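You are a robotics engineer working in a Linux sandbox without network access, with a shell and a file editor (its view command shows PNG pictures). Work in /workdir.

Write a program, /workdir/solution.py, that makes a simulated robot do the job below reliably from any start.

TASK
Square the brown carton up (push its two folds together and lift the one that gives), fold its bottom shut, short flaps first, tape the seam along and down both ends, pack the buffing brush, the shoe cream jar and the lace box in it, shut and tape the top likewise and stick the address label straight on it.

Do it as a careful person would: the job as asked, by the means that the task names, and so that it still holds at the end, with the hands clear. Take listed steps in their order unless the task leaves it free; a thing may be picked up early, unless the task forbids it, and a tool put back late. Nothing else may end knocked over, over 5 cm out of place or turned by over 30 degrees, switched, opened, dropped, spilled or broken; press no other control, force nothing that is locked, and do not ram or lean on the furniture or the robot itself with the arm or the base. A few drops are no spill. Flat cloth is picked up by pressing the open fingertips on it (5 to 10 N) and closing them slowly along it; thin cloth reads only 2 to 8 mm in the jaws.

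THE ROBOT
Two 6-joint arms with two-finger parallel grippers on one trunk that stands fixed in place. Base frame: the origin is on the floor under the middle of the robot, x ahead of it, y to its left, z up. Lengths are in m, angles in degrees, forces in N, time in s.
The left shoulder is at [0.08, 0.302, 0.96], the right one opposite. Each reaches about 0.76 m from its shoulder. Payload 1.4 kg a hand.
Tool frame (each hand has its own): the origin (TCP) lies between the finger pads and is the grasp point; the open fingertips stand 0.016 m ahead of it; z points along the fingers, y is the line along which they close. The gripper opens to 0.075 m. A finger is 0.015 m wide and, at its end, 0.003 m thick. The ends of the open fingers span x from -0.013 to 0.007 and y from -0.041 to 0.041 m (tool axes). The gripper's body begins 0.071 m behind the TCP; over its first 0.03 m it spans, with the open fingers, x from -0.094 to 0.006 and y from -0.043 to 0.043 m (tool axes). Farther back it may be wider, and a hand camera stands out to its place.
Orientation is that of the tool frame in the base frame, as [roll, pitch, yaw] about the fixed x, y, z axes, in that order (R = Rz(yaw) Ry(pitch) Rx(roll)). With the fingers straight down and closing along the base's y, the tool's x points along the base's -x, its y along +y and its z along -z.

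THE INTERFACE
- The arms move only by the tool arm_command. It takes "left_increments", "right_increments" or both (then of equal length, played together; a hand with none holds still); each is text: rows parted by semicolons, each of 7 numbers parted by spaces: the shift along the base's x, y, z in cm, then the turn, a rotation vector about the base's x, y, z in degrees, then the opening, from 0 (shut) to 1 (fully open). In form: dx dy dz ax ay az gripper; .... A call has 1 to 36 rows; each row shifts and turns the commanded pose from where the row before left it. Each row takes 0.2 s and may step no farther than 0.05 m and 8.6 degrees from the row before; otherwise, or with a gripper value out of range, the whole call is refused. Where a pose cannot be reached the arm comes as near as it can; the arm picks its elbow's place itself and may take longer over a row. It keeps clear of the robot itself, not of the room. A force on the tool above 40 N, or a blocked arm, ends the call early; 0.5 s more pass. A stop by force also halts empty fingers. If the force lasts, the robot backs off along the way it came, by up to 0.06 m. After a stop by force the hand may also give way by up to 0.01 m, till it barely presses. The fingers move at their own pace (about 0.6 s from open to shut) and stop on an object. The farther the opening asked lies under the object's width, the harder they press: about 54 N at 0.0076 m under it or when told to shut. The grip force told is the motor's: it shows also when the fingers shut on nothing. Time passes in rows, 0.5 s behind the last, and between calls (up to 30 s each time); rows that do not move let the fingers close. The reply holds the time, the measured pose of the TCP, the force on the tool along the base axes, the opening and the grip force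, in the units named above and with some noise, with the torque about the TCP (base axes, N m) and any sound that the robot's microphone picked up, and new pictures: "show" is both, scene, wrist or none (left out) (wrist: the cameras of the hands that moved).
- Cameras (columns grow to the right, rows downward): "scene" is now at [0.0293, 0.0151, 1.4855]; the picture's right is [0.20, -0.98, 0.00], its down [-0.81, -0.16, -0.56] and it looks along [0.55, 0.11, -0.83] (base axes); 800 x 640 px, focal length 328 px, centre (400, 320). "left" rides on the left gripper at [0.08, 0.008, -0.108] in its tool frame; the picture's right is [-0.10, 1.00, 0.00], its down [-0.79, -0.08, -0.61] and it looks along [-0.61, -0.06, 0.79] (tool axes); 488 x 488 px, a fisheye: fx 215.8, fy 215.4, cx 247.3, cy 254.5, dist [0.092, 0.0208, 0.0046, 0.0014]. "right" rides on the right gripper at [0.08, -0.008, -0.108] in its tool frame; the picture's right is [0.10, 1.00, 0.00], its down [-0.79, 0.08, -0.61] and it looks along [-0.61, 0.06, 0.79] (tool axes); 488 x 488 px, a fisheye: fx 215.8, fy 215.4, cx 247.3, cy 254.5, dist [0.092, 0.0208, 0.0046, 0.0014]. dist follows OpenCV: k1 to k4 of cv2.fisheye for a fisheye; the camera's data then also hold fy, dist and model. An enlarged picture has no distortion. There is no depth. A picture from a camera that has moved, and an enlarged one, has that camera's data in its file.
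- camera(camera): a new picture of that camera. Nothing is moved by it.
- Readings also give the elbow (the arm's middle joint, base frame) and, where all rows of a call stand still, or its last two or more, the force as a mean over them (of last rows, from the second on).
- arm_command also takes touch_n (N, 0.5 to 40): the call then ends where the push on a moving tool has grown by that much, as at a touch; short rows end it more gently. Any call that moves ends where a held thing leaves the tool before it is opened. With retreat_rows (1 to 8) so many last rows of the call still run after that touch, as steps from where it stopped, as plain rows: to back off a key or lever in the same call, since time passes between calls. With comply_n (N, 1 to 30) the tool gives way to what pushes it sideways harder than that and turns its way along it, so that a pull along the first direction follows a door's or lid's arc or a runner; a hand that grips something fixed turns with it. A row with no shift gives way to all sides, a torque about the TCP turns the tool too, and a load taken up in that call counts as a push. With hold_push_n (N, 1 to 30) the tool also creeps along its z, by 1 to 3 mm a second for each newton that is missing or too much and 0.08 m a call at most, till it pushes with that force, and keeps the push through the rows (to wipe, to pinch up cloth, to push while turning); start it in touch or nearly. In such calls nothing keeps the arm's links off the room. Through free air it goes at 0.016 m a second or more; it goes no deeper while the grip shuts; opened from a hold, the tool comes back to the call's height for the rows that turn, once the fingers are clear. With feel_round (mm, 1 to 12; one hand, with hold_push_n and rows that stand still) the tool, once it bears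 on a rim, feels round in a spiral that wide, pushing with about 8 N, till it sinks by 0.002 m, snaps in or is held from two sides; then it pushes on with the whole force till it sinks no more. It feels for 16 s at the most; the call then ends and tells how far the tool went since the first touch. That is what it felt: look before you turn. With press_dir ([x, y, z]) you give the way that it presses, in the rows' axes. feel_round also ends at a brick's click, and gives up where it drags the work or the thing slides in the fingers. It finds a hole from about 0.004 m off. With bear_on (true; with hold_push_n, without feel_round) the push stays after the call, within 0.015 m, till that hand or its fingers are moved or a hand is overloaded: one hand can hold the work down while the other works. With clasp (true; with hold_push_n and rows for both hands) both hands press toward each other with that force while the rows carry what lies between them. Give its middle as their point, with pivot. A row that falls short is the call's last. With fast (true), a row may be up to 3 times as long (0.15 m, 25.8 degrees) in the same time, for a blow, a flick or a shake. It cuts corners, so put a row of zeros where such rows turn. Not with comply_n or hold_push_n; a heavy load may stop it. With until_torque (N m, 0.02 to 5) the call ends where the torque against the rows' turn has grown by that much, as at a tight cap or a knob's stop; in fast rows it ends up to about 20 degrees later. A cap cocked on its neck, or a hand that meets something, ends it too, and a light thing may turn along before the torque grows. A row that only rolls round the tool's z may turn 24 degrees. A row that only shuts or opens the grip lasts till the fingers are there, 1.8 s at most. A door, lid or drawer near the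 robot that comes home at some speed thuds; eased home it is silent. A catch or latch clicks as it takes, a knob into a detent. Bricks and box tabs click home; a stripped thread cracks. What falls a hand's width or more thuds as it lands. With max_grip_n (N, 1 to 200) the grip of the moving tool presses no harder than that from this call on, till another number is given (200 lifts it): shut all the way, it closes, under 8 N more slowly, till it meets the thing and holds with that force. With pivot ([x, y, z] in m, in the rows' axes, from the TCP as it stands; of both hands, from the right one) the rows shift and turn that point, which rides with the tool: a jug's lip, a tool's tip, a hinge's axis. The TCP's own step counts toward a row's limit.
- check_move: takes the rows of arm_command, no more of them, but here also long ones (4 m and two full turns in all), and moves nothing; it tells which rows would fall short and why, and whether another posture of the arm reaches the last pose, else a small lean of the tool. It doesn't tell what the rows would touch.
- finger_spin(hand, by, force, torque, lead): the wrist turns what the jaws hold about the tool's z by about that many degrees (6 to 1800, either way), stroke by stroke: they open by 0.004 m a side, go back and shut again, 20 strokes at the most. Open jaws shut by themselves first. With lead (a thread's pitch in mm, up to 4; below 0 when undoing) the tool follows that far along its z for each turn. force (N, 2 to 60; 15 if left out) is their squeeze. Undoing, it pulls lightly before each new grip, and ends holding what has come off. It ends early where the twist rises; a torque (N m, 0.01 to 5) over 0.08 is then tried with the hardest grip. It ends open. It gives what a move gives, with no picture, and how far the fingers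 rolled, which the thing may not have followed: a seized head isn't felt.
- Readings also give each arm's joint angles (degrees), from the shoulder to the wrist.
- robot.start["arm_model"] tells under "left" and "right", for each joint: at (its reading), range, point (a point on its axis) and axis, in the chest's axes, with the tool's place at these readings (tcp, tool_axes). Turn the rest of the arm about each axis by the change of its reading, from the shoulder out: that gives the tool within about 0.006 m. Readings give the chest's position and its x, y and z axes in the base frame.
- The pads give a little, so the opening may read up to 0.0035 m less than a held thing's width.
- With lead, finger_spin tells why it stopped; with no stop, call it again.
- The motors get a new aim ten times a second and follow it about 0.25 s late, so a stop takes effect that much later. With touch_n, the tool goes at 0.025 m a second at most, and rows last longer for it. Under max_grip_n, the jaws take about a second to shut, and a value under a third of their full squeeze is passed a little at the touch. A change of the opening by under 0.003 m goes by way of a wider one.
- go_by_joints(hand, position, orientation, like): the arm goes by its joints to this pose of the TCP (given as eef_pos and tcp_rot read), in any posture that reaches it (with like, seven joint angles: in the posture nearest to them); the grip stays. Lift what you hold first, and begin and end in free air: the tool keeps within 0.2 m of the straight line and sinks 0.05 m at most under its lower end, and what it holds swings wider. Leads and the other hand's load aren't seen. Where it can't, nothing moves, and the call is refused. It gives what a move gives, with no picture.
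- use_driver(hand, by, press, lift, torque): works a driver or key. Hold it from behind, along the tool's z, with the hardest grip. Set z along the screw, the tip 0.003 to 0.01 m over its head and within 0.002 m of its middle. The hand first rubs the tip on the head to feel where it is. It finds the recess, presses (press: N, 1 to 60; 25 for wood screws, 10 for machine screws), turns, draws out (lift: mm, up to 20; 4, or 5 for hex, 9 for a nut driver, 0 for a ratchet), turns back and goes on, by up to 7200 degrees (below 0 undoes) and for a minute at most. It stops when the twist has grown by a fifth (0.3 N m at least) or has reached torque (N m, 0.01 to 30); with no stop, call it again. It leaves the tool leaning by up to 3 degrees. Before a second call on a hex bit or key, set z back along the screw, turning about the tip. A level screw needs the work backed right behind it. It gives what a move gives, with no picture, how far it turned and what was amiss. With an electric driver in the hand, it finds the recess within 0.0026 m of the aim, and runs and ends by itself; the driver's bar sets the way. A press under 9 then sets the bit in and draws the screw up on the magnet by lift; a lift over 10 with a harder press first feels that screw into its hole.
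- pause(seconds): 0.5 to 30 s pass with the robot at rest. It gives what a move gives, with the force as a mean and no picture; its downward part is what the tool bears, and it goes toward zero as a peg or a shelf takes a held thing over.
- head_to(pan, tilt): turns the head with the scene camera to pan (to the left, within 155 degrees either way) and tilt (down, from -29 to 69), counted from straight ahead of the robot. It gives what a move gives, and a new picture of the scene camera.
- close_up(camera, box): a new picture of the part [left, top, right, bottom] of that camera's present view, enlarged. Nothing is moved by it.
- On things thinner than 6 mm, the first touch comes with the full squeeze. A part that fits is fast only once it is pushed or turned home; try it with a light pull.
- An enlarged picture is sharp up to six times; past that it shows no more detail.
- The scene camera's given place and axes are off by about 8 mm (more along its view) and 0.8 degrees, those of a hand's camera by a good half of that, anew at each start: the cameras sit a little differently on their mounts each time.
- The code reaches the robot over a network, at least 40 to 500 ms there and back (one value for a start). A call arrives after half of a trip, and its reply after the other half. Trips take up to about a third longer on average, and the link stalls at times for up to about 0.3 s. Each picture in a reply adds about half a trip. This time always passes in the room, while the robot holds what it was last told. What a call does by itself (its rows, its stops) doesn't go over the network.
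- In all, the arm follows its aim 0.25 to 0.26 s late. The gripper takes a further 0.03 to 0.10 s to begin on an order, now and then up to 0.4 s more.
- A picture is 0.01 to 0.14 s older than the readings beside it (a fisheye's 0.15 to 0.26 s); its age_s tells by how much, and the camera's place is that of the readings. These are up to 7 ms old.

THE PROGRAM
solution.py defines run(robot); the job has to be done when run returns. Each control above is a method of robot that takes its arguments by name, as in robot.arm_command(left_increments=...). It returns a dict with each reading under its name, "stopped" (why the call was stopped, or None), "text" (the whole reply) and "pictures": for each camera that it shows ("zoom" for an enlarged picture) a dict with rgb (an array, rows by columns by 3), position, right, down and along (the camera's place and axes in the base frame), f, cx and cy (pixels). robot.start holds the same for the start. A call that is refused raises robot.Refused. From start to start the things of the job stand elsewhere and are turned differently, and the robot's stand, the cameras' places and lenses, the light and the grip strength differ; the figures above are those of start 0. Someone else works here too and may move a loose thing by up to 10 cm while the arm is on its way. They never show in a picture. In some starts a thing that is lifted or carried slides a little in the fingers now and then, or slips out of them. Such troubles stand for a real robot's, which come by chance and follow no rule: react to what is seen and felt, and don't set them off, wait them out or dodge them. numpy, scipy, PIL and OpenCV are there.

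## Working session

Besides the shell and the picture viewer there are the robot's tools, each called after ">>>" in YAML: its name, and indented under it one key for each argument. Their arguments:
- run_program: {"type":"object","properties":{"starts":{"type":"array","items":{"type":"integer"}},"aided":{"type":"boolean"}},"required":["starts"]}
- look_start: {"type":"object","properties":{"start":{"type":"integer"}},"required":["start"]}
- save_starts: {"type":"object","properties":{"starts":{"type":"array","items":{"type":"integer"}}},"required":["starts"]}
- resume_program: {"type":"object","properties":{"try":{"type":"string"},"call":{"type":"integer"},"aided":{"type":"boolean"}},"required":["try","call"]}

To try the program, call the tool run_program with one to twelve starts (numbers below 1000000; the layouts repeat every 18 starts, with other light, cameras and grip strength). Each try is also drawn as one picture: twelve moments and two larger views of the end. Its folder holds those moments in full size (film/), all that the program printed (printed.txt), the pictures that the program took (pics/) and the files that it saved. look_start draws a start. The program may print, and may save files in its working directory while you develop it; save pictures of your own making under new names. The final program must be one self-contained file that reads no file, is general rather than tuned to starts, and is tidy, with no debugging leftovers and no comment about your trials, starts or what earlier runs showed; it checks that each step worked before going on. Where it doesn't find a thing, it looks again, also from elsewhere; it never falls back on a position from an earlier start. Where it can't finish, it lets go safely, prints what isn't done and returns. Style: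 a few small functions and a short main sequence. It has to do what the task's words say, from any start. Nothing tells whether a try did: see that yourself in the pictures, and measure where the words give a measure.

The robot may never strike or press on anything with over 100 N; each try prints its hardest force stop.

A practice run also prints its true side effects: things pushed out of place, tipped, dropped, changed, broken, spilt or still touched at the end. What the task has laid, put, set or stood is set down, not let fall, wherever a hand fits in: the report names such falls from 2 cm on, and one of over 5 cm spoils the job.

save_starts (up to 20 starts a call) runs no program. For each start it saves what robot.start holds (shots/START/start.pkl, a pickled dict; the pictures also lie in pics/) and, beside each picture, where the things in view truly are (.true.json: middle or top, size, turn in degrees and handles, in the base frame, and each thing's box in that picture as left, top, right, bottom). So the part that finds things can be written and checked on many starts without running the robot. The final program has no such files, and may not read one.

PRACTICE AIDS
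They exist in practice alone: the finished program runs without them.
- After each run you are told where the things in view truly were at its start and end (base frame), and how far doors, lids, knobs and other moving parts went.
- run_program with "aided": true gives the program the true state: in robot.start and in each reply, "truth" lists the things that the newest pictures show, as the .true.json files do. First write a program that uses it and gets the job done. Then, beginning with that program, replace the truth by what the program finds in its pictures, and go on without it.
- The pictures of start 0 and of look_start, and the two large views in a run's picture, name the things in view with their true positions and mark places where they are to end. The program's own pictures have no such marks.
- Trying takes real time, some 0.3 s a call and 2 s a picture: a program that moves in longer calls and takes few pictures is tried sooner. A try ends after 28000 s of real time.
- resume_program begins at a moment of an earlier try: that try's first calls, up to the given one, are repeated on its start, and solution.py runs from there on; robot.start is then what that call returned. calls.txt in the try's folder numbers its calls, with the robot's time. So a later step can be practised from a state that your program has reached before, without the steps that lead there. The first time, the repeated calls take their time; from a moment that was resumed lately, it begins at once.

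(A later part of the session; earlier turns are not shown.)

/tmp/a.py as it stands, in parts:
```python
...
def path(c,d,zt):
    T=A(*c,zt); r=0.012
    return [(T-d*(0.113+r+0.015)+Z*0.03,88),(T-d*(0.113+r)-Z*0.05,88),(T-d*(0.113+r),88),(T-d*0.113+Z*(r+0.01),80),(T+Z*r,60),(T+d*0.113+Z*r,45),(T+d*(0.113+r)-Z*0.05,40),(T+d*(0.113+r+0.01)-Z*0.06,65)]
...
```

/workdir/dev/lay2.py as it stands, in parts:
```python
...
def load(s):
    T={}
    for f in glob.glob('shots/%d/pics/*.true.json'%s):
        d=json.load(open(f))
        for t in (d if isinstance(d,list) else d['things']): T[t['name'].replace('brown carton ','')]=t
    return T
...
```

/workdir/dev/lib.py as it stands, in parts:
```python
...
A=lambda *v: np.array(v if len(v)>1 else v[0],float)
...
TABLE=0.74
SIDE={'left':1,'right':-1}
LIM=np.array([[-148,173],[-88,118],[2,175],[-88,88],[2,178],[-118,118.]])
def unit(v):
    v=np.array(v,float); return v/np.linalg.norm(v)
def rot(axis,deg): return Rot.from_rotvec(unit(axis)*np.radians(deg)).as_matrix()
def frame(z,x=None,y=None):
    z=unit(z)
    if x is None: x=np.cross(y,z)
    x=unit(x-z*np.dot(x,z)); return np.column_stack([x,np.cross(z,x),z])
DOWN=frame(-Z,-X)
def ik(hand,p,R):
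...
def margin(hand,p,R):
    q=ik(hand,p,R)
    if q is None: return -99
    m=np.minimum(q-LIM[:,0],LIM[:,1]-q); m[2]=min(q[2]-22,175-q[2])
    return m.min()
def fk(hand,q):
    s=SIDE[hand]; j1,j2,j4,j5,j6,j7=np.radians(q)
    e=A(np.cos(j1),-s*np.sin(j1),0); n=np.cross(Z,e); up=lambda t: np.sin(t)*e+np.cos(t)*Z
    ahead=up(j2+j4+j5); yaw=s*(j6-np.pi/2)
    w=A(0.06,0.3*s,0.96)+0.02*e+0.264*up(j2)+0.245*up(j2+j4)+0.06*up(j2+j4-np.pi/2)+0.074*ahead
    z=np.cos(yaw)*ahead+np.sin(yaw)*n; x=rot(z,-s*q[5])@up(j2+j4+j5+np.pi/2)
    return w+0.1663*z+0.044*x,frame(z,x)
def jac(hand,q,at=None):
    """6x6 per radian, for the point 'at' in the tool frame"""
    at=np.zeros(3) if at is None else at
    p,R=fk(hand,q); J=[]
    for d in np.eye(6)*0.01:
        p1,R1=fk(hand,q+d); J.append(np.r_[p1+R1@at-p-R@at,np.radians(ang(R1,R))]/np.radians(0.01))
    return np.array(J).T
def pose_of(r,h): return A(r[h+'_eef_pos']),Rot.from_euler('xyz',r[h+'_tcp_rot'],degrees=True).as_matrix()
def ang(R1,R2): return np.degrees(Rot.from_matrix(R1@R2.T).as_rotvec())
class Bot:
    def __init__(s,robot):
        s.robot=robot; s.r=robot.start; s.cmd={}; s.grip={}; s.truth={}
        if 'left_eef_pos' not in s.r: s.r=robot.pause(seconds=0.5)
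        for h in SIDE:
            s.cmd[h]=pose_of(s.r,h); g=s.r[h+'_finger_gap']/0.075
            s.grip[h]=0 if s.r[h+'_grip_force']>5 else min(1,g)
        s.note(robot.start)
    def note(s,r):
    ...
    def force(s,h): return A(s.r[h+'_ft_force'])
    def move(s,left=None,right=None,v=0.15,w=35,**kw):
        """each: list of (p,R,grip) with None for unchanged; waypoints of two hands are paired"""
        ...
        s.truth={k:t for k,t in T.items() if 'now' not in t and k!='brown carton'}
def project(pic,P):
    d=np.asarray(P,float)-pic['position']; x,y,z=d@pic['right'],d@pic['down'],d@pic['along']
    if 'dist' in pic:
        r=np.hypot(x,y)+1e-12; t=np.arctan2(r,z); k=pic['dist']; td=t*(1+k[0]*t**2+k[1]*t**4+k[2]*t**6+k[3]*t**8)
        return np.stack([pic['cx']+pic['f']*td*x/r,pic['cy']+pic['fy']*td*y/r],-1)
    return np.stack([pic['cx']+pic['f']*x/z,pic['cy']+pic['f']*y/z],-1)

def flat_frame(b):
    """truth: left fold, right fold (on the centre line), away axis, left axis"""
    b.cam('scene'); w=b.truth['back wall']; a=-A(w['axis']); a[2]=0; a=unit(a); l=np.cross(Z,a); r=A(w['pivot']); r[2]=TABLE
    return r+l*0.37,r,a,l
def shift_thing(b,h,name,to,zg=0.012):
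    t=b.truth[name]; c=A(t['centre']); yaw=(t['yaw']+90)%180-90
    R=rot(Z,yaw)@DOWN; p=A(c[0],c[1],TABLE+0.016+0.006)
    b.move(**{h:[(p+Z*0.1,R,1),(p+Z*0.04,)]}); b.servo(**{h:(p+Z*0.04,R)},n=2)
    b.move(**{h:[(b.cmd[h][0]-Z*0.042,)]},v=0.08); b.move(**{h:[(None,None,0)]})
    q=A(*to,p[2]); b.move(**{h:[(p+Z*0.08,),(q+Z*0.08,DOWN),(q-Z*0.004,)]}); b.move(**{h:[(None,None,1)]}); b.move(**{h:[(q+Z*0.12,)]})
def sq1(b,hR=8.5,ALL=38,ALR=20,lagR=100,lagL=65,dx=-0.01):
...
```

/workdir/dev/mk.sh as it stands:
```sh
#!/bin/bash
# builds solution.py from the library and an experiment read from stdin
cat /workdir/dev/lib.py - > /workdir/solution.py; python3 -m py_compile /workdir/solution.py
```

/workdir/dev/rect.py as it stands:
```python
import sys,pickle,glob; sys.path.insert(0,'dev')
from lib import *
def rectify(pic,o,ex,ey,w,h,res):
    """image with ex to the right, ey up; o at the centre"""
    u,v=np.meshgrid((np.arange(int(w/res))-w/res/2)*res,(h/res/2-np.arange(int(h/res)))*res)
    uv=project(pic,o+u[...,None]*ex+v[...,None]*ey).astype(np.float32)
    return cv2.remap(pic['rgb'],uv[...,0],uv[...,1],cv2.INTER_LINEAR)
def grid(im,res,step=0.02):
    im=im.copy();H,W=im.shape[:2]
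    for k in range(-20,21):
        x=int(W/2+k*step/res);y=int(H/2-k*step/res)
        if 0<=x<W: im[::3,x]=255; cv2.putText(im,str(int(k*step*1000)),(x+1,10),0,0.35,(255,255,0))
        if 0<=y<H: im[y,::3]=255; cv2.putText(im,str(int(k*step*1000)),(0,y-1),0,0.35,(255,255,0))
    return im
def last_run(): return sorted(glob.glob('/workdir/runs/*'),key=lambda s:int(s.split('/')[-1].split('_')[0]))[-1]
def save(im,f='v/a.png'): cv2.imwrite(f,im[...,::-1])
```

>>> run_program:
  starts: [14]
  aided: true

```text
start 14: the program ran to its end; ended at 51 s after 37 calls; force stops 0; side effects: care carton is still touched; care carton right is still touched; care carton back is still touched; picture: runs/021_start14/film.png
truly, at the start (base frame, m): buffing brush middle [0.392, 0.166, 0.757], turned -3.0 degrees; brown carton inside top [0.372, -0.023, 0.818], turned -85.0 degrees; shoe cream jar middle [0.402, -0.534, 0.76], turned -166.0 degrees; lace box middle [0.396, 0.291, 0.752], turned 132.0 degrees; address label middle [0.518, 0.237, 0.815], turned -98.0 degrees; brown carton back bottom flap middle [0.341, -0.176, 0.751], turned to 0.0 degrees (shut 90.0, open 0.0); brown carton front bottom flap middle [0.328, -0.027, 0.742], turned to 0.0 degrees (shut 90.0, open 0.0); brown carton left bottom flap middle [0.329, 0.009, 0.748], turned to 0.0 degrees (shut 90.0, open 0.0); brown carton back wall middle [0.429, -0.169, 0.751], turned to 178.0 degrees (shut 90.0, open 0.0); brown carton left wall middle [0.413, 0.016, 0.748], turned to 2.0 degrees (shut 90.0, open 0.0); brown carton back top flap middle [0.518, -0.161, 0.751], turned to 0.0 degrees (shut 90.0, open 0.0); brown carton front top flap middle [0.505, -0.012, 0.742], turned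 to 0.0 degrees (shut 90.0, open 0.0); brown carton left top flap middle [0.498, 0.023, 0.748], turned to 0.0 degrees (shut 90.0, open 0.0); label feeder middle [0.543, 0.233, 0.777], turned -98.0 degrees; red tape gun middle [0.556, -0.381, 0.769], turned 8.0 degrees; leaflet middle [0.736, -0.05, 0.873], turned -89.0 degrees
truly, at the end (base frame, m): buffing brush middle [0.361, 0.429, 0.757], turned -6.0 degrees; brown carton inside top [0.377, -0.008, 0.819], turned -85.0 degrees; shoe cream jar middle [0.402, -0.534, 0.76], turned -166.0 degrees; lace box middle [0.396, 0.291, 0.752], turned 132.0 degrees; address label middle [0.518, 0.237, 0.815], turned -98.0 degrees; brown carton left wall middle [0.417, 0.037, 0.773], turned to 21.0 degrees (shut 90.0, open 0.0); brown carton right wall middle [0.438, -0.184, 0.768], turned to 21.0 degrees (shut 90.0, open 0.0); brown carton back wall middle [0.434, -0.143, 0.799], turned to 159.0 degrees (shut 90.0, open 0.0); brown carton left bottom flap middle [0.333, 0.029, 0.773], turned to 0.0 degrees (shut 90.0, open 0.0); brown carton right bottom flap middle [0.353, -0.191, 0.768], turned to -0.0 degrees (shut 90.0, open 0.0); brown carton left top flap middle [0.502, 0.045, 0.773], turned to 0.0 degrees (shut 90.0, open 0.0); brown carton right top flap middle [0.522, -0.176, 0.768], turned to -0.0 degrees (shut 90.0, open 0.0); brown carton back bottom flap middle [0.346, -0.151, 0.799], turned to 0.0 degrees (shut 90.0, open 0.0); brown carton front bottom flap middle [0.333, -0.012, 0.742], turned to 0.1 degrees (shut 90.0, open 0.0); brown carton back top flap middle [0.523, -0.135, 0.799], turned to 0.0 degrees (shut 90.0, open 0.0); brown carton front top flap middle [0.51, 0.005, 0.742], turned to 0.0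 degrees (shut 90.0, open 0.0)
truly, parts that move: brown carton back bottom flap turns from 90 (shut) to 0 (open) degrees: 0 at the start, 0 to 0 on the way, 0 at the end; brown carton front bottom flap turns from 90 (shut) to 0 (open) degrees: 0 at the start, 0 to 0.1 on the way, 0.1 at the end; brown carton left bottom flap turns from 90 (shut) to 0 (open) degrees: 0 at the start, 0 to 0 on the way, 0 at the end; brown carton back wall turns from 90 (shut) to 0 (open) degrees: 178 at the start, 159 to 178 on the way, 159 at the end; brown carton left wall turns from 90 (shut) to 0 (open) degrees: 2 at the start, 2 to 21 on the way, 21 at the end; brown carton back top flap turns from 90 (shut) to 0 (open) degrees: 0 at the start, 0 to 0 on the way, 0 at the end; brown carton front top flap turns from 90 (shut) to 0 (open) degrees: 0 at the start, 0 to 0 on the way, 0 at the end; brown carton left top flap turns from 90 (shut) to 0 (open) degrees: 0 at the start, 0 to 0 on the way, 0 at the end
z0 {'left': np.float64(0.7470300336712196), 'right': np.float64(0.739706039832297)} [array([-4.3,  4.1, 10.8]), array([-0.8, -1. ,  6. ])]
touch h 8.8 span 0.36074972629101787
pushed   t45 l [0.3974 0.0722 0.7801] err [ 0.9 39.5 18.8] [5.6 4.  5.1] F [-5.1 17.4 22.1] gap 0.075 0.4
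pushed   t45 r [ 0.423  -0.2232  0.7716] err [  8.3 -98.   -6.1] [-20.9  -2.   -1.5] F [ -0.3 -22.8  11.2] gap 0.075 0.1
lifted   t51 l [0.3968 0.0745 0.7817] err [ 0.3 41.8 20.4] [6.6 8.1 7.8] F [-3.9 19.4 25.9] gap 0.075 0.1
lifted   t51 r [ 0.4325 -0.217   0.8242] err [ 17.8 -91.8 -36. ] [-22.4  -5.5  -1. ] F [ -1.3 -18.8   4. ] gap 0.075 0.1
shrink 4.9 h 55.8 theta 20.9
```

```bash
cd /workdir; python3 - <<'E'
import sys; sys.path.insert(0,'dev')
from rect import *
D=[eval(l) for l in open(last_run()+'/log.txt')]
for hand in SIDE:
    dq=[];tau=[]
    for h,t,cp,cR,p,r,F,M,st in D:
        if h!=hand or st: continue
        R=Rot.from_euler('xyz',r,degrees=True).as_matrix(); q=ik(h,A(p),R); qc=ik(h,A(cp),A(cR))
        dq.append(np.radians(qc-q)); tau.append(-jac(h,q).T@np.r_[F,M])
    dq=A(dq);tau=A(tau)
    for j in range(6):
        k,c=np.polyfit(dq[:,j],tau[:,j],1); print(hand,j,'k %.1f c %.2f'%(k,c),'res %.2f'%np.std(tau[:,j]-k*dq[:,j]-c),'range deg',np.degrees([dq[:,j].min(),dq[:,j].max()]).round(1),'free',np.degrees(dq[:9,j]).round(1))
E
```

```text
left 0 k 84.2 c -0.41 res 0.39 range deg [-0.2  4.5] free [-0.2  0.2  0.3  0.2  0.   0.3  0.1  0.2  0.1]
left 1 k 76.4 c -0.33 res 0.64 range deg [-0.8  5.4] free [ 0.2  0.5  0.7  0.7  2.8  2.4  2.   0.1 -0.8]
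left 2 k 46.5 c 0.20 res 0.76 range deg [-0.6  1.4] free [-0.4  0.7  0.3 -0.1  1.3  1.4  1.3  0.9 -0.6]
left 3 k 6.9 c -0.35 res 0.42 range deg [-14.1   0.5] free [-0.2 -0.5 -0.3 -0.  -3.1 -3.5 -2.8 -0.9  0.4]
left 4 k 8.0 c 0.08 res 0.21 range deg [-6.1  2.8] free [-0.3 -0.1 -0.1 -0.2 -1.  -1.6 -0.6 -0.3 -0.3]
left 5 k 9.7 c -0.07 res 0.07 range deg [-2.4  0.4] free [-0.2  0.4  0.2  0.1 -0.5 -0.4 -0.1 -0.1 -0.1]
right 0 k 76.2 c 0.10 res 0.23 range deg [-0.2  6.1] free [-0.2 -0.1 -0.2 -0.1 -0.1 -0.1 -0.1 -0.1 -0.1]
right 1 k 26.4 c 0.24 res 0.83 range deg [-1.5  3. ] free [1.1 1.1 1.1 1.1 1.1 1.1 1.1 1.1 1.1]
right 2 k 59.0 c -0.03 res 0.57 range deg [-1.2  0.9] free [-1.1 -1.2 -1.2 -1.1 -1.1 -1.  -1.1 -1.1 -1. ]
right 3 k 9.6 c -0.06 res 0.71 range deg [-6.8 -0. ] free [-0.4 -0.3 -0.3 -0.3 -0.4 -0.4 -0.2 -0.3 -0.3]
right 4 k 9.4 c -0.09 res 0.23 range deg [-25.7   0.3] free [-0.3 -0.3 -0.3 -0.3 -0.3 -0.3 -0.2 -0.2 -0.2]
right 5 k 9.7 c -0.01 res 0.06 range deg [-0.2  6. ] free [-0.2 -0.2 -0.2 -0.2 -0.2 -0.2 -0.2 -0.2 -0.2]
```

```bash
cd /workdir; dev/mk.sh <<'E'
def run(robot):
    b=Bot(robot); rng=np.random.default_rng(0)
    b.move(left=[(A(0.36,0.25,0.9),DOWN,1)],right=[(A(0.36,-0.25,0.9),DOWN,1)])
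    for i in range(70):
        go={}
        for h,s in SIDE.items():
            while True:
                if i%5==0: p=A(rng.uniform(0.3,0.55),s*rng.uniform(0.15,0.35),rng.uniform(0.9,1.05)); R=rot(Z,rng.uniform(-40,40))@rot(Y,-rng.uniform(0,70))@DOWN
                else: p=b.cmd[h][0]+rng.normal(size=3)*0.015; R=Rot.from_rotvec(rng.normal(size=3)*0.04).as_matrix()@b.cmd[h][1]
                if margin(h,p,R)>8 and p[2]>0.88 and s*p[1]>0.13: break
            go[h]=[(p,R)]
        b.move(**go,v=0.2 if i%5==0 else 0.05,w=40)
E
```

```text
(no output)
```

>>> run_program:
  starts: [14,103]

```text
start 14: the program ran to its end; ended at 120 s after 71 calls; force stops 0; side effects: none; picture: runs/022_start14/film.png
truly, at the start (base frame, m): buffing brush middle [0.392, 0.166, 0.757], turned -3.0 degrees; brown carton inside top [0.372, -0.023, 0.818], turned -85.0 degrees; shoe cream jar middle [0.402, -0.534, 0.76], turned -166.0 degrees; lace box middle [0.396, 0.291, 0.752], turned 132.0 degrees; address label middle [0.518, 0.237, 0.815], turned -98.0 degrees; brown carton back bottom flap middle [0.341, -0.176, 0.751], turned to 0.0 degrees (shut 90.0, open 0.0); brown carton front bottom flap middle [0.328, -0.027, 0.742], turned to 0.0 degrees (shut 90.0, open 0.0); brown carton left bottom flap middle [0.329, 0.009, 0.748], turned to 0.0 degrees (shut 90.0, open 0.0); brown carton back wall middle [0.429, -0.169, 0.751], turned to 178.0 degrees (shut 90.0, open 0.0); brown carton left wall middle [0.413, 0.016, 0.748], turned to 2.0 degrees (shut 90.0, open 0.0); brown carton back top flap middle [0.518, -0.161, 0.751], turned to 0.0 degrees (shut 90.0, open 0.0); brown carton front top flap middle [0.505, -0.012, 0.742], turned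 to 0.0 degrees (shut 90.0, open 0.0); brown carton left top flap middle [0.498, 0.023, 0.748], turned to 0.0 degrees (shut 90.0, open 0.0); label feeder middle [0.543, 0.233, 0.777], turned -98.0 degrees; red tape gun middle [0.556, -0.381, 0.769], turned 8.0 degrees; leaflet middle [0.736, -0.05, 0.873], turned -89.0 degrees
truly, at the end (base frame, m): buffing brush middle [0.392, 0.166, 0.757], turned -3.0 degrees; brown carton inside top [0.372, -0.023, 0.818], turned -85.0 degrees; shoe cream jar middle [0.402, -0.534, 0.76], turned -166.0 degrees; lace box middle [0.396, 0.291, 0.752], turned 132.0 degrees; address label middle [0.518, 0.237, 0.815], turned -98.0 degrees; brown carton back bottom flap middle [0.341, -0.176, 0.751], turned to 0.0 degrees (shut 90.0, open 0.0); brown carton back wall middle [0.429, -0.169, 0.751], turned to 178.0 degrees (shut 90.0, open 0.0); label feeder middle [0.543, 0.233, 0.777], turned -98.0 degrees; brown carton front bottom flap middle [0.328, -0.027, 0.742], turned to 0.0 degrees (shut 90.0, open 0.0); brown carton back top flap middle [0.518, -0.161, 0.751], turned to 0.0 degrees (shut 90.0, open 0.0); brown carton left bottom flap middle [0.329, 0.009, 0.748], turned to 0.0 degrees (shut 90.0, open 0.0); brown carton left wall middle [0.413, 0.016, 0.748], turned to 2.0 degrees (shut 90.0, open 0.0); brown carton front top flap middle [0.505, -0.012, 0.742], turned to 0.0 degrees (shut 90.0, open 0.0); brown carton left top flap middle [0.498, 0.023, 0.748], turned to 0.0 degrees (shut 90.0, open 0.0); red tape gun middle [0.556, -0.381, 0.769], turned 8.0 degrees; leaflet middle [0.736, -0.05, 0.873], turned -89.0 degrees
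truly, parts that move: brown carton back bottom flap turns from 90 (shut) to 0 (open) degrees: 0 at the start, 0 to 0 on the way, 0 at the end; brown carton front bottom flap turns from 90 (shut) to 0 (open) degrees: 0 at the start, 0 to 0 on the way, 0 at the end; brown carton left bottom flap turns from 90 (shut) to 0 (open) degrees: 0 at the start, 0 to 0 on the way, 0 at the end; brown carton back wall turns from 90 (shut) to 0 (open) degrees: 178 at the start, 178 to 178 on the way, 178 at the end; brown carton left wall turns from 90 (shut) to 0 (open) degrees: 2 at the start, 2 to 2 on the way, 2 at the end; brown carton back top flap turns from 90 (shut) to 0 (open) degrees: 0 at the start, 0 to 0 on the way, 0 at the end; brown carton front top flap turns from 90 (shut) to 0 (open) degrees: 0 at the start, 0 to 0 on the way, 0 at the end; brown carton left top flap turns from 90 (shut) to 0 (open) degrees: 0 at the start, 0 to 0 on the way, 0 at the end

start 103: the program ran to its end; ended at 100 s after 71 calls; force stops 0; side effects: none; picture: runs/022_start103/film.png
truly, at the start (base frame, m): brown carton middle [0.394, -0.026, 0.742], turned -93.0 degrees; buffing brush middle [0.346, 0.162, 0.757], turned 52.0 degrees; brown carton inside top [0.35, -0.024, 0.818], turned -93.0 degrees; shoe cream jar middle [0.3, -0.527, 0.76], turned -60.0 degrees; lace box middle [0.329, 0.315, 0.752], turned 134.0 degrees; address label middle [0.496, 0.193, 0.815], turned -94.0 degrees; brown carton back bottom flap middle [0.298, -0.172, 0.751], turned to 0.0 degrees (shut 90.0, open 0.0); brown carton back wall middle [0.387, -0.176, 0.751], turned to 178.0 degrees (shut 90.0, open 0.0); label feeder middle [0.522, 0.191, 0.777], turned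 -94.0 degrees; brown carton front bottom flap middle [0.306, -0.022, 0.742], turned to 0.0 degrees (shut 90.0, open 0.0); brown carton left bottom flap middle [0.311, 0.013, 0.748], turned to 0.0 degrees (shut 90.0, open 0.0); brown carton back top flap middle [0.475, -0.181, 0.751], turned to 0.0 degrees (shut 90.0, open 0.0); brown carton left wall middle [0.396, 0.009, 0.748], turned to 2.0 degrees (shut 90.0, open 0.0); brown carton front top flap middle [0.483, -0.031, 0.742], turned to 0.0 degrees (shut 90.0, open 0.0); brown carton left top flap middle [0.481, 0.004, 0.748], turned to 0.0 degrees (shut 90.0, open 0.0); red tape gun middle [0.443, -0.365, 0.769], turned 15.0 degrees
truly, at the end (base frame, m): brown carton middle [0.394, -0.026, 0.742], turned -93.0 degrees; buffing brush middle [0.346, 0.162, 0.757], turned 52.0 degrees; brown carton inside top [0.35, -0.024, 0.818], turned -93.0 degrees; shoe cream jar middle [0.3, -0.527, 0.76], turned -60.0 degrees; lace box middle [0.329, 0.315, 0.752], turned 134.0 degrees; address label middle [0.496, 0.193, 0.815], turned -94.0 degrees; brown carton back wall middle [0.387, -0.176, 0.751], turned to 178.0 degrees (shut 90.0, open 0.0); brown carton back bottom flap middle [0.298, -0.172, 0.751], turned to 0.0 degrees (shut 90.0, open 0.0); brown carton back top flap middle [0.475, -0.181, 0.751], turned to 0.0 degrees (shut 90.0, open 0.0); label feeder middle [0.522, 0.191, 0.777], turned -94.0 degrees; red tape gun middle [0.443, -0.365, 0.769], turned 15.0 degrees; brown carton front bottom flap middle [0.306, -0.022, 0.742], turned to 0.0 degrees (shut 90.0, open 0.0); brown carton left wall middle [0.396, 0.009, 0.748], turned to 2.0 degrees (shut 90.0, open 0.0); brown carton left bottom flap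 middle [0.311, 0.013, 0.748], turned to 0.0 degrees (shut 90.0, open 0.0); brown carton front top flap middle [0.483, -0.031, 0.742], turned to 0.0 degrees (shut 90.0, open 0.0); brown carton left top flap middle [0.481, 0.004, 0.748], turned to 0.0 degrees (shut 90.0, open 0.0)
truly, parts that move: brown carton back bottom flap turns from 90 (shut) to 0 (open) degrees: 0 at the start, 0 to 0 on the way, 0 at the end; brown carton back wall turns from 90 (shut) to 0 (open) degrees: 178 at the start, 178 to 178 on the way, 178 at the end; brown carton front bottom flap turns from 90 (shut) to 0 (open) degrees: 0 at the start, 0 to 0 on the way, 0 at the end; brown carton left bottom flap turns from 90 (shut) to 0 (open) degrees: 0 at the start, 0 to 0 on the way, 0 at the end; brown carton back top flap turns from 90 (shut) to 0 (open) degrees: 0 at the start, 0 to 0 on the way, 0 at the end; brown carton left wall turns from 90 (shut) to 0 (open) degrees: 2 at the start, 2 to 2 on the way, 2 at the end; brown carton front top flap turns from 90 (shut) to 0 (open) degrees: 0 at the start, 0 to 0 on the way, 0 at the end; brown carton left top flap turns from 90 (shut) to 0 (open) degrees: 0 at the start, 0 to 0 on the way, 0 at the end
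```

```bash
cd /workdir; cat > /tmp/c.py <<'E'
import sys; sys.path.insert(0,'dev')
from rect import *
im=np.full((4*230,6*230,3),255,np.uint8); row=0
for run in sorted(glob.glob('runs/*'))[-2:]:
  D=[eval(l) for l in open(run+'/log.txt')]
  for hand in SIDE:
    Q=[];C=[]
    for h,t,cp,cR,p,r,F,M,st in D:
        if h!=hand or st: continue
        R=Rot.from_euler('xyz',r,degrees=True).as_matrix(); Q.append(ik(h,A(p),R)); C.append(ik(h,A(cp),A(cR)))
    Q=A(Q);C=A(C); e=(C-Q)[1:]; mv=np.diff(Q,axis=0); out=''
    for j in range(6):
        up=e[mv[:,j]>0.3,j]; dn=e[mv[:,j]<-0.3,j]
        out+=' | %.2f±%.2f %.2f±%.2f'%(up.mean(),up.std(),dn.mean(),dn.std())
        cv2.line(im,(j*230,row*230+115),(j*230+220,row*230+115),(0,0,0));cv2.line(im,(j*230+115,row*230),(j*230+115,row*230+220),(0,0,0))
        for a,c in zip(mv[:,j],e[:,j]): cv2.circle(im,(int(j*230+115+np.arcsinh(a)*25),int(row*230+115-c*60)),2,(255,0,0),-1)
    print(hand[0],out); row+=1
save(im)
E
python3 /tmp/c.py
```

```text
l  | 0.13±0.15 -0.42±0.14 | 0.91±0.22 -0.29±0.36 | 0.19±0.41 -1.17±0.30 | 0.58±0.32 -0.68±0.33 | 0.31±0.19 -0.52±0.21 | 0.22±0.15 -0.50±0.17
r  | 0.42±0.20 -0.13±0.15 | 0.38±0.42 -0.71±0.30 | 0.84±0.37 -0.37±0.42 | 0.27±0.40 -0.58±0.33 | 0.55±0.20 -0.34±0.23 | 0.33±0.15 -0.37±0.17
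l  | 0.15±0.17 -0.30±0.14 | 0.78±0.32 -0.34±0.36 | 0.19±0.48 -1.00±0.49 | 0.52±0.35 -0.44±0.57 | 0.33±0.17 -0.49±0.21 | 0.29±0.21 -0.43±0.23
r  | 0.31±0.20 -0.29±0.24 | 0.47±0.30 -0.71±0.31 | 1.04±0.43 -0.28±0.37 | 0.17±0.39 -0.77±0.49 | 0.43±0.30 -0.40±0.22 | 0.37±0.25 -0.42±0.28
```

View /workdir/v/a.png

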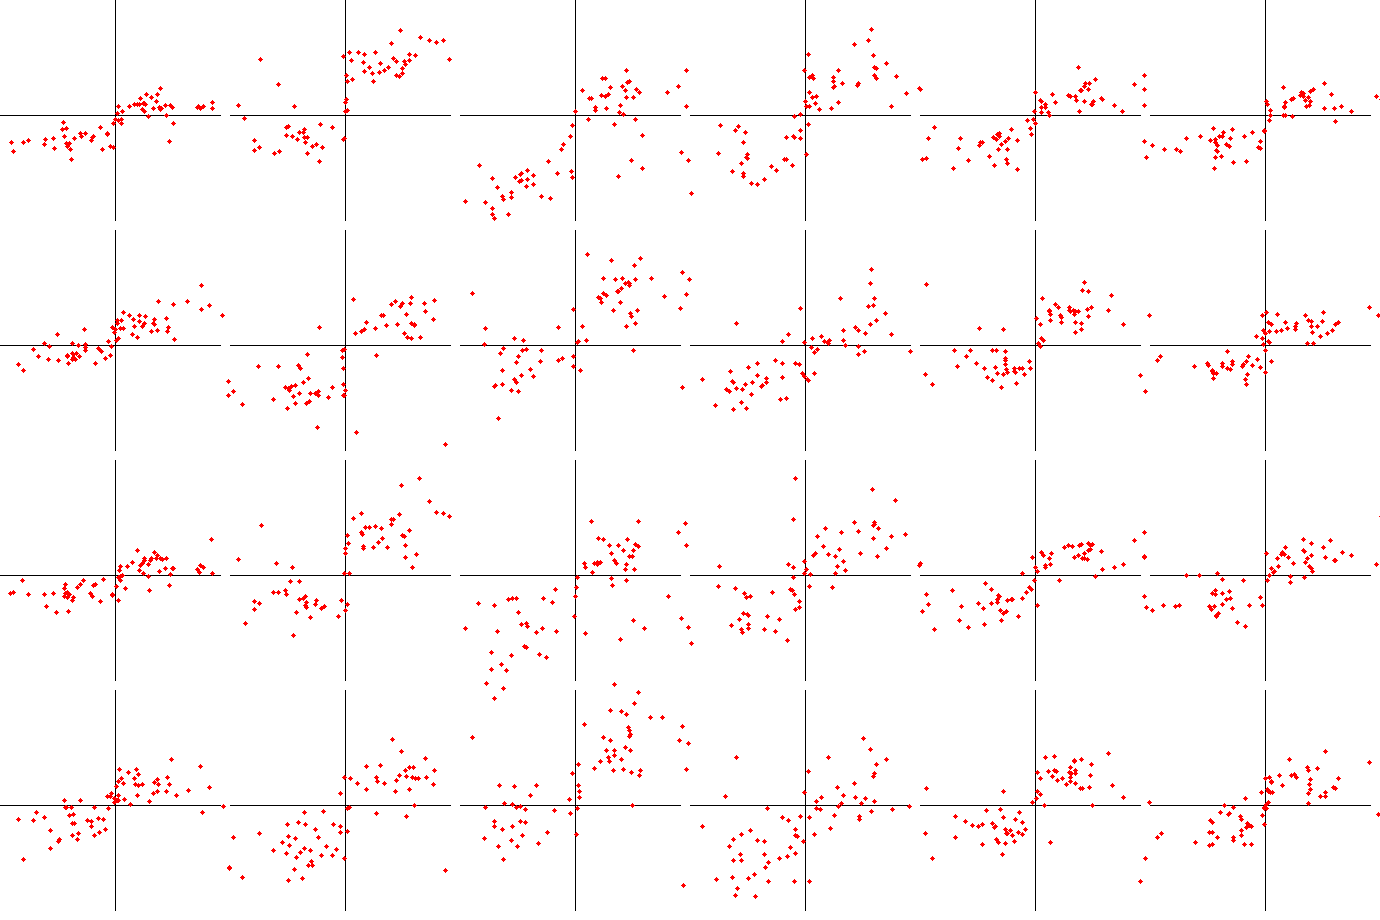

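```bash
cd /workdir; for r in runs/022_start14 runs/022_start103 runs/021_start14; do ls -l --time-style=full-iso $r | awk '{print $7,$9}' | cut -c1-8,19- | tr '\n' ' '; echo; done
```

```text
  00:00:00 calls.txt 19:33:03 film 00:00:00 film.png 19:32:52 log.txt 19:30:43 pics 19:30:42 printed.txt 19:30:42 solution.py 
  00:00:00 calls.txt 19:32:47 film 00:00:00 film.png 19:32:35 log.txt 19:30:46 pics 19:30:46 printed.txt 19:30:45 solution.py 
  00:00:00 calls.txt 19:29:22 film 00:00:00 film.png 19:28:56 log.txt 19:28:57 pics 19:28:57 printed.txt 19:27:45 solution.py 
```

```bash
cd /workdir; cp dev/lib.py dev/lib_old.py; python3 - <<'E'
s=open('dev/lib_old.py').read()
head=s[:s.index('class Bot')]
proj=s[s.index('def project'):s.index('def flat_frame')]
new='''STIFF=A(80,80,80,10,10,10); FRICTION=A(0.25,0.55,0.6,0.45,0.4,0.33)
TIP=A(-0.003,0,0.016)
def turn(R0,R1,t): return Rot.from_rotvec(np.radians(ang(R1,R0))*t).as_matrix()@R0
def to(p=None,R=None,grip=None,push=None,at=None,finger=None):
    return {k:v for k,v in dict(p=p,R=R,grip=grip,push=push,at=at,finger=finger).items() if v is not None}
class Arm:
    def __init__(s,hand,r):
        s.hand=hand; s.at=np.zeros(3); s.finger=0; s.load=None
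        s.grip=0 if r[hand+'_grip_force']>5 else min(1,r[hand+'_finger_gap']/0.075)
        s.read(r); s.rest()
    def read(s,r):
        s.tcp,s.Rm=pose_of(r,s.hand); s.force=A(r[s.hand+'_ft_force']); s.gap=r[s.hand+'_finger_gap']
    def rest(s):
        s.cmd=(s.tcp,s.Rm); s.R=s.Rm; s.p=s.now(); s.push=np.zeros(3); s.bias=np.zeros(6); s.way=np.zeros(6); s.q=ik(s.hand,s.tcp,s.Rm)
    def point(s): return s.at+Y*s.finger*0.0375*s.grip
    def now(s): return s.tcp+s.Rm@s.point()
    def lag(s): return s.p-s.now()
    def use(s,at=None,finger=None):
        old=s.point()
        if at is not None: s.at=A(at); s.finger=0
        if finger is not None: s.finger=finger
        s.p=s.p+s.R@(s.point()-old)
    def row(s):
        q=ik(s.hand,s.p-s.R@s.point(),s.R)
        if q is None: raise RuntimeError('%s out of reach %s'%(s.hand,s.p))
        s.way=np.where(abs(q-s.q)>0.03,np.sign(q-s.q),s.way); s.q=q
        tau=jac(s.hand,q,s.point())[:3].T@s.push if s.push.any() else 0
        if s.load is not None: tau=tau+jac(s.hand,q,s.load[1])[2]*s.load[0]
        qc=q+s.bias+s.way*FRICTION+np.degrees(tau/STIFF)
        if (qc<LIM[:,0]).any() or (qc>LIM[:,1]).any(): print('!! limit',s.hand,qc,s.p)
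        return (*fk(s.hand,np.clip(qc,LIM[:,0]+0.3,LIM[:,1]-0.3)),s.grip)
class Bot:
    def __init__(s,robot):
        s.robot=robot; s.r=robot.start; s.truth={}
        if 'left_eef_pos' not in s.r: s.r=robot.pause(seconds=0.5)
        s.arm={h:Arm(h,s.r) for h in SIDE}; s.L,s.R=s.arm['left'],s.arm['right']; s.note(robot.start)
    def note(s,r):
        for t in r.get('truth',[]) or []: s.truth[t['name'].replace('brown carton ','')]=t
    def go(s,left=None,right=None,v=0.2,w=40,**kw):
        paths={h:([p] if isinstance(p,dict) else p) for h,p in (('left',left),('right',right)) if p is not None}
        rows={h:[] for h in paths}
        for i in range(max(map(len,paths.values()))):
            legs={}; n=1
            for h,path in paths.items():
                a=s.arm[h]; wp=path[i] if i<len(path) else {}
                a.use(wp.get('at'),wp.get('finger'))
                old=dict(p=a.p,R=a.R,grip=a.grip,push=a.push); new={k:wp.get(k,x) for k,x in old.items()}; new['push']=new['push']*np.ones(3)
                legs[h]=old,new
                n=max(n,np.linalg.norm(new['p']-old['p'])/(0.2*v),np.linalg.norm(ang(new['R'],old['R']))/(0.2*w),np.linalg.norm(new['push']-old['push'])/3,abs(new['grip']-old['grip'])*6*abs(a.finger))
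            n=int(np.ceil(n-1e-6))
            for t in np.arange(1,n+1)/n:
                for h,(old,new) in legs.items():
                    a=s.arm[h]; a.R=turn(old['R'],new['R'],t)
                    a.p,a.grip,a.push=(old[k]+(new[k]-old[k])*t for k in('p','grip','push'))
                    rows[h].append(a.row())
        return s.send(rows,**kw)
    def send(s,rows,**kw):
        text={h:[] for h in rows}
        for poses in zip(*rows.values()):
            steps={h:np.r_[100*(p-s.arm[h].cmd[0]),ang(R,s.arm[h].cmd[1])] for h,(p,R,g) in zip(rows,poses)}
            n=int(max(max(np.linalg.norm(d[:3])/4.9,np.linalg.norm(d[3:])/8.5) for d in steps.values()))+1
            for h,(p,R,g) in zip(rows,poses):
                text[h]+=[' '.join('%.4f'%x for x in (*steps[h]/n,g))]*n; s.arm[h].cmd=(p,R)
        for i in range(0,len(next(iter(text.values()))),36):
            s.r=s.robot.arm_command(**{h+'_increments':';'.join(t[i:i+36]) for h,t in text.items()},**kw)
            for a in s.arm.values(): a.read(s.r)
            extra=[l for l in s.r['text'].split('\\n') if not l.startswith(('t:','left_','right_','chest','head pan','left joints','right joints','stops so far'))]
            if extra: print('   >> t%.0f'%s.r['t'],str(extra)[:330])
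            if s.r['stopped'] or 'out of reach' in s.r['text']:
                for a in s.arm.values(): a.rest()
                return False
        return True
    def settle(s,*hands,tol=0.0012,n=3):
        for _ in range(n):
            rows={}
            for h in hands:
                a=s.arm[h]
                if np.linalg.norm(a.lag())>tol:
                    e=a.q-ik(h,a.tcp,a.Rm); flip=(abs(e)>0.12)&(e*a.way<0)
                    a.bias=a.bias+0.8*e+np.where(flip,0.6*a.way*FRICTION,0); a.way=np.where(flip,-a.way,a.way); rows[h]=[a.row()]
            if not rows: break
            s.send(rows)
    def rep(s,tag='',hands=SIDE):
        print('%-7s t%.0f'%(tag,s.r['t']),' | '.join('%s %s lag %s %s F %s'%(h[0],s.arm[h].now().round(3),(s.arm[h].lag()*1e3).round(1),ang(s.arm[h].R,s.arm[h].Rm).round(),s.arm[h].force.round()) for h in hands))
    def cam(s,c='scene'):
        r=s.robot.camera(camera=c); s.note(r); s.last=r['pictures'][c]; return s.last
    def zoom(s,c,P,half,pic=None):
        pic=pic or s.cam(c); u,v=project(pic,P); H,W=pic['rgb'].shape[:2]; hv=half*H/W
        u=np.clip(u,half,W-half); v=np.clip(v,hv,H-hv)
        r=s.robot.close_up(camera=c,box=[int(u-half),int(v-hv),int(u+half),int(v+hv)]); s.note(r); return r['pictures']['zoom']
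    def carton(s,tag='',look=True):
        s.truth={k:t for k,t in s.truth.items() if 'now' not in t and k!='brown carton'}
        if look: s.cam()
        T=s.truth; c=T.get('brown carton',{})
        print(tag,'C',c.get('centre'),c.get('yaw'),c.get('tilt'),' '.join('%s:%.0f'%(''.join(w[0] for w in k.replace('back','K').replace(' flap','').split()),t['now']) for k,t in sorted(T.items()) if 'now' in t and (abs(t['now'])>1 or 'wall' in k)))
'''
tail='''
def flat_frame(b):
    b.cam('scene'); w=b.truth['back wall']; a=-A(w['axis']); a[2]=0; a=unit(a); l=np.cross(Z,a); r=A(w['pivot']); r[2]=TABLE
    return r+l*0.37,r,a,l
def shift_thing(b,h,name,xy):
    t=b.truth[name]; c=A(t['centre']); yaw=(t['yaw']+90)%180-90
    p=A(c[0],c[1],TABLE+0.006); q=A(*xy,p[2])
    b.go(**{h:[to(p+Z*0.1,rot(Z,yaw)@DOWN,1,at=TIP),to(p+Z*0.04),to(p)]}); b.go(**{h:to(grip=0)})
    b.go(**{h:[to(p+Z*0.08),to(q+Z*0.08,DOWN),to(q)]}); b.go(**{h:to(grip=1)}); b.go(**{h:to(q+Z*0.12)})
'''
open('dev/lib.py','w').write(head+new+proj+tail)
E
cat > dev/sq.py <<'E'
def crack(b,hR=0.0088,force=24,dx=-0.01):
    L,R=b.L,b.R; fl,fr,a,l=flat_frame(b); fl=fl+a*dx; fr=fr+a*dx
    RL,RR=rot(a,-38)@frame(-Z,-a),rot(a,20)@frame(-Z,-a)
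    pl,pr=fl+l*0.009,fr-l*0.012
    b.go([to(pl+Z*0.09,RL,1,at=TIP,finger=1),to(pl+Z*0.025)],[to(pr+Z*0.09,RR,1,at=TIP,finger=-1),to(pr+Z*0.02)]); b.rep('over'); b.settle('left','right',n=1); b.rep('settled')
    b.go(to(pl-Z*0.005),to(pr-Z*0.012),v=0.04); b.rep('down')
    z0=R.now()[2]; pl=L.now()
    b.go(to(pl,push=-Z*6),to(A(*pr[:2],z0+hR)),v=0.05); b.rep('hover'); b.settle('right',tol=0.0008); b.rep('hover')
    b.go(right=to(R.p+l*0.045),v=0.03); b.rep('touch')
    b.go(to(L.now(),push=-Z*6-l*(force-6)),to(R.now(),push=l*force)); b.rep('pushed')
    s0=np.linalg.norm(L.now()-R.now())
    b.go(right=to(R.now()+Z*0.045+l*0.006),v=0.03); b.rep('lifted')
    shrink=s0-np.linalg.norm(L.now()-R.now()); b.carton('shrink %.1f'%(shrink*1e3))
    return a,l,z0
def swing(b,a,l,z0,end=100):
    L,R=b.L,b.R; t=R.now(); th0=np.arcsin((t[2]-z0-0.0037)/0.15); O=t+0.15*(np.cos(th0)*l-np.sin(th0)*Z)
    def arc(th,inward,along):
        th=np.radians(th); e=-np.cos(th)*l+np.sin(th)*Z; tan=np.sin(th)*l+np.cos(th)*Z
        return to(O+0.15*e,push=-e*inward+tan*along)
    b.go(to(push=-Z*6-l*8),arc(27,14,3),v=0.05); b.carton('27')
    b.go(to(grip=0)); b.rep('closed')
    b.go([to(push=-Z*6-l*4)],[arc(40,8,3),arc(55,6,3)],v=0.06); b.carton('55')
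    b.go(right=[arc(70,4,3),arc(80,3,3),arc(90,3,3)],v=0.06); b.carton('90'); b.rep(); b.zoom('scene',O+Z*0.07+l*0.1,130,b.last)
    b.go(right=arc(end,3,3),v=0.06); b.carton('end'); b.rep()
    b.go(right=[arc(85,0,0),arc(70,-3,0),to(O-l*0.1+Z*0.2,push=0)],v=0.08); b.carton('free')
    return O
E
(cat dev/sq.py; cat <<'E'
def run(robot):
    b=Bot(robot)
    b.go(to(A(0.36,0.25,0.9),DOWN,1),to(A(0.36,-0.35,0.9),DOWN,1))
    shift_thing(b,'left','buffing brush',(0.36,0.43))
    a,l,z0=crack(b)
    if b.truth['left wall']['now']<10: return
    swing(b,a,l,z0)
    robot.pause(seconds=8); b.carton('later')
E
) | dev/mk.sh
```

```text
(no output)
```

>>> run_program:
  starts: [14]
  aided: true

```text
start 14: the program ran to its end; ended at 58 s after 32 calls; force stops 0; side effects: care label feed is still touched; picture: runs/023_start14/film.png
truly, at the start (base frame, m): buffing brush middle [0.392, 0.166, 0.757], turned -3.0 degrees; brown carton inside top [0.372, -0.023, 0.818], turned -85.0 degrees; shoe cream jar middle [0.402, -0.534, 0.76], turned -166.0 degrees; lace box middle [0.396, 0.291, 0.752], turned 132.0 degrees; address label middle [0.518, 0.237, 0.815], turned -98.0 degrees; brown carton back bottom flap middle [0.341, -0.176, 0.751], turned to 0.0 degrees (shut 90.0, open 0.0); brown carton front bottom flap middle [0.328, -0.027, 0.742], turned to 0.0 degrees (shut 90.0, open 0.0); brown carton left bottom flap middle [0.329, 0.009, 0.748], turned to 0.0 degrees (shut 90.0, open 0.0); brown carton back wall middle [0.429, -0.169, 0.751], turned to 178.0 degrees (shut 90.0, open 0.0); brown carton left wall middle [0.413, 0.016, 0.748], turned to 2.0 degrees (shut 90.0, open 0.0); brown carton back top flap middle [0.518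, -0.161, 0.751], turned to 0.0 degrees (shut 90.0, open 0.0); brown carton front top flap middle [0.505, -0.012, 0.742], turned to 0.0 degrees (shut 90.0, open 0.0); brown carton left top flap middle [0.498, 0.023, 0.748], turned to 0.0 degrees (shut 90.0, open 0.0); label feeder middle [0.543, 0.233, 0.777], turned -98.0 degrees; red tape gun middle [0.556, -0.381, 0.769], turned 8.0 degrees; leaflet middle [0.736, -0.05, 0.873], turned -89.0 degrees
truly, at the end (base frame, m): brown carton middle [0.41, -0.008, 0.742], turned -87.0 degrees; buffing brush middle [0.361, 0.435, 0.757], turned -6.0 degrees; brown carton inside top [0.366, -0.01, 0.818], turned -87.0 degrees; shoe cream jar middle [0.402, -0.534, 0.76], turned -166.0 degrees; lace box middle [0.396, 0.291, 0.752], turned 132.0 degrees; address label middle [0.519, 0.241, 0.815], turned -100.0 degrees; brown carton left wall middle [0.408, 0.053, 0.801], turned to 47.9 degrees (shut 90.0, open 0.0); brown carton left bottom flap middle [0.323, 0.049, 0.801], turned to -0.1 degrees (shut 90.0, open 0.0); brown carton left top flap middle [0.493, 0.056, 0.8], turned to 1.2 degrees (shut 90.0, open 0.0); brown carton back wall middle [0.415, -0.108, 0.857], turned to 132.1 degrees (shut 90.0, open 0.0); brown carton front bottom flap middle [0.322, -0.012, 0.742], turned to 0.3 degrees (shut 90.0, open 0.0); brown carton back bottom flap middle [0.326, -0.112, 0.857], turned to -0.0 degrees (shut 90.0, open 0.0); brown carton back top flap middle [0.504, -0.104, 0.857], turned to -0.0 degrees (shut 90.0, open 0.0); brown carton right wall middle [0.418, -0.17, 0.798], turned to 47.9 degrees (shut 90.0, open 0.0); brown carton right bottom flap middle [0.333, -0.173, 0.798], turned to -0.0 degrees (shut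 90.0, open 0.0); label feeder middle [0.544, 0.237, 0.777], turned -100.0 degrees
truly, parts that move: brown carton back bottom flap turns from 90 (shut) to 0 (open) degrees: 0 at the start, 0 to 0 on the way, -0 at the end; brown carton front bottom flap turns from 90 (shut) to 0 (open) degrees: 0 at the start, 0 to 0.5 on the way, 0.3 at the end; brown carton left bottom flap turns from 90 (shut) to 0 (open) degrees: 0 at the start, -0.1 to 0 on the way, -0.1 at the end; brown carton back wall turns from 90 (shut) to 0 (open) degrees: 178 at the start, 73.7 to 178 on the way, 132.1 at the end; brown carton left wall turns from 90 (shut) to 0 (open) degrees: 2 at the start, 2 to 106.3 on the way, 47.9 at the end; brown carton back top flap turns from 90 (shut) to 0 (open) degrees: 0 at the start, 0 to 0 on the way, -0 at the end; brown carton front top flap turns from 90 (shut) to 0 (open) degrees: 0 at the start, 0 to 0 on the way, 0 at the end; brown carton left top flap turns from 90 (shut) to 0 (open) degrees: 0 at the start, 0 to 6.4 on the way, 1.2 at the end
over    t16 l [0.397 0.102 0.768] lag [ 1.8 -2.6 -2.8] [0. 0. 0.] F [0. 1. 1.] | r [ 0.427 -0.291  0.763] lag [ 3.1  0.6 -3.3] [0. 0. 0.] F [-2.  0.  2.]
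settled t17 l [0.397 0.101 0.763] lag [ 1.9 -1.8  2.3] [-0. -0.  0.] F [-4.  1.  0.] | r [ 0.427 -0.29   0.758] lag [ 3.2 -0.6  2. ] [-0. -1.  0.] F [-3.  0. -1.]
down    t19 l [0.397 0.099 0.747] lag [  1.3  -0.4 -11.7] [ 0. -1. -1.] F [-4.  4. 12.] | r [ 0.43 -0.29  0.74] lag [ -0.1  -0.5 -11.8] [-0.  0.  0.] F [-2. -1.  9.]
hover   t20 l [0.397 0.101 0.747] lag [ 0.2 -1.6  0.2] [-0. -1. -1.] F [0. 1. 8.] | r [ 0.431 -0.29   0.744] lag [-0.8 -0.8  4.1] [-0. -0. -0.] F [ 2. -0. -2.]
hover   t23 l [0.397 0.101 0.747] lag [ 0.2 -1.5  0.1] [-0. -1. -1.] F [2. 1. 7.] | r [ 0.43  -0.29   0.748] lag [ 0.4 -0.7  0.8] [-0. -0. -0.] F [-0. -0. -2.]
touch   t26 l [0.397 0.101 0.747] lag [ 0.3 -1.6  0.1] [-0. -1. -1.] F [2. 1. 7.] | r [ 0.428 -0.261  0.748] lag [-1.5 14.9  0.6] [2. 1. 0.] F [ 4. -4.  0.]
pushed  t28 l [0.396 0.095 0.749] lag [ 1.4  6.2 -2.8] [ 1. -1. -0.] F [-2. 19.  8.] | r [ 0.422 -0.254  0.752] lag [ 6.3 -7.1 -4.2] [-0. -1. -1.] F [ -3. -20.   1.]
lifted  t31 l [0.396 0.095 0.749] lag [ 1.4  5.9 -2.7] [ 1. -1. -0.] F [-1. 18.  7.] | r [ 0.416 -0.234  0.82 ] lag [  5.1 -13.9 -22.6] [-3. -1. -0.] F [  1. -20.   8.]
shrink 12.5 C [0.414, -0.003, 0.742] -87.0 0 Kw:149 lw:31
27 C [0.414, -0.002, 0.742] -87.0 0 Kw:149 lw:31
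closed  t36 l [0.396 0.095 0.755] lag [ 0.8  5.8 -8.2] [1. 1. 2.] F [-4.  8. 14.] | r [ 0.411 -0.241  0.817] lag [ 5.4  3.  -5.1] [ 1. -0. -0.] F [  1. -15.   2.]
55 C None None None Kw:178 lw:2
90 C None None None Kw:84 lw:96 rw:96
        t42 l [0.394 0.1   0.747] lag [ 2.8  0.7 -0.6] [1. 0. 1.] F [ 0.  4. 10.] | r [ 0.404 -0.105  0.893] lag [ 1.9 -0.2  0.5] [ 0. -0. -0.] F [-4. -3. -0.]
end C [0.406, -0.017, 0.743] -89.0 1 Kw:74 lt:6 lw:106 rw:106
        t44 l [0.394 0.1   0.747] lag [ 2.8  0.7 -0.6] [1. 0. 1.] F [ 0.  4. 10.] | r [ 0.398 -0.087  0.889] lag [5.4 8.3 2. ] [ 2. -1.  0.] F [-6. -7.  0.]
free C [0.41, -0.008, 0.742] -87.0 0 Kw:132 lt:1 lw:48 rw:48
later C [0.41, -0.008, 0.742] -87.0 0 Kw:132 lt:1 lw:48 rw:48
```

```bash
cd /workdir; tail -4 runs/023_start14/calls.txt; cat > dev/st.py <<'E'
def stand(b,spot):
    R=b.R; b.carton('lying'); f=b.truth['back bottom flap']; l=-unit(A(f['axis'])*A(1,1,0)); a=np.cross(l,Z)
    g=A(f['centre'])-a*0.024+l*0.045; z=rot(Z,40)@a
    def path(sg):
        R0=frame(z,y=sg*Z); out=[(g-z*0.06,R0),(g,R0)]; end=A(*spot,TABLE+0.24)+a*0.055
        for phi,h in ((15,0.19),(40,0.26),(70,0.285),(98,0.275)):
            t=phi/98; p=g+(end-g)*t; p[2]=TABLE+h; out.append((p,rot(l,phi)@R0))
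        return out+[(end-Z*0.002,rot(l,92)@R0)]
    best=max((path(1),path(-1)),key=lambda P:min(margin('right',*w) for w in P)); print([round(margin('right',*w)) for w in best])
    b.go(right=[to(best[0][0]+Z*0.08-l*0.03,best[0][1],0.7,at=(0,0,0)),to(*best[0]),to(*best[1])],w=60); b.go(right=to(grip=0)); print('gap',R.gap)
    b.go(right=[to(*w) for w in best[2:4]],v=0.12); b.carton('mid')
    b.go(right=[to(*w) for w in best[4:6]],v=0.12); b.carton('hang')
    b.go(right=to(*best[6]),v=0.05); b.carton('down'); b.rep()
    b.go(right=to(grip=0.6)); b.go(right=to(R.p-R.R[:,2]*0.06+Z*0.02)); b.carton('stands')
def shear(b,over):
    b.carton('before'); T=b.truth; fl=T['left bottom flap']; th=T['left wall']['now']
    w=unit(A(fl['axis'])*A(1,1,0)); w*=np.sign(w[0]); l=rot(Z,th)@(-w)*-1
    c={'left':A(fl['centre']),'right':A(T['right bottom flap']['centre'])}; print(c,w)
    R0=frame(-Z,-w); P={h:A(*c[h][:2],TABLE+0.238) for h in SIDE}
    b.go(**{h:[to(P[h]+Z*0.045,R0,0.6,at=(-0.003,0,0)),to(P[h])] for h in SIDE},w=60); b.go(to(grip=0),to(grip=0)); b.rep('gripped')
    d=(P['left']-P['right']); sg=-np.sign(np.cross(w,d)[2])*(1 if w@d<0 else 1)
    for t in (90,over):
        b.go(**{h:to(R=rot(Z,t-th)@R0) for h in SIDE}); b.carton('at %d'%t); b.rep()
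    b.go(**{h:to(R=rot(Z,90-th)@R0) for h in SIDE}); b.rep(); b.go(to(grip=0.8),to(grip=0.8)); b.go(**{h:to(P[h]+Z*0.045) for h in SIDE}); b.carton('after')
E
(cat dev/st.py; cat <<'E'
def run(robot):
    b=Bot(robot)
    b.go([to(b.L.p+A(0,0.01,0.06)),to(A(0.3,0.3,0.95),DOWN,1)],[to(b.R.p+A(-0.05,-0.1,0.02)),to(A(0.3,-0.35,0.95),DOWN,1)])
    stand(b,(0.37,-0.06))
    b.go(right=to(A(0.25,-0.35,1.0),DOWN))
    shear(b,135)
E
) | dev/mk.sh
```

```text
29 47.6 s arm_command
30 48.0 s camera
31 57.0 s pause
32 57.5 s camera
```

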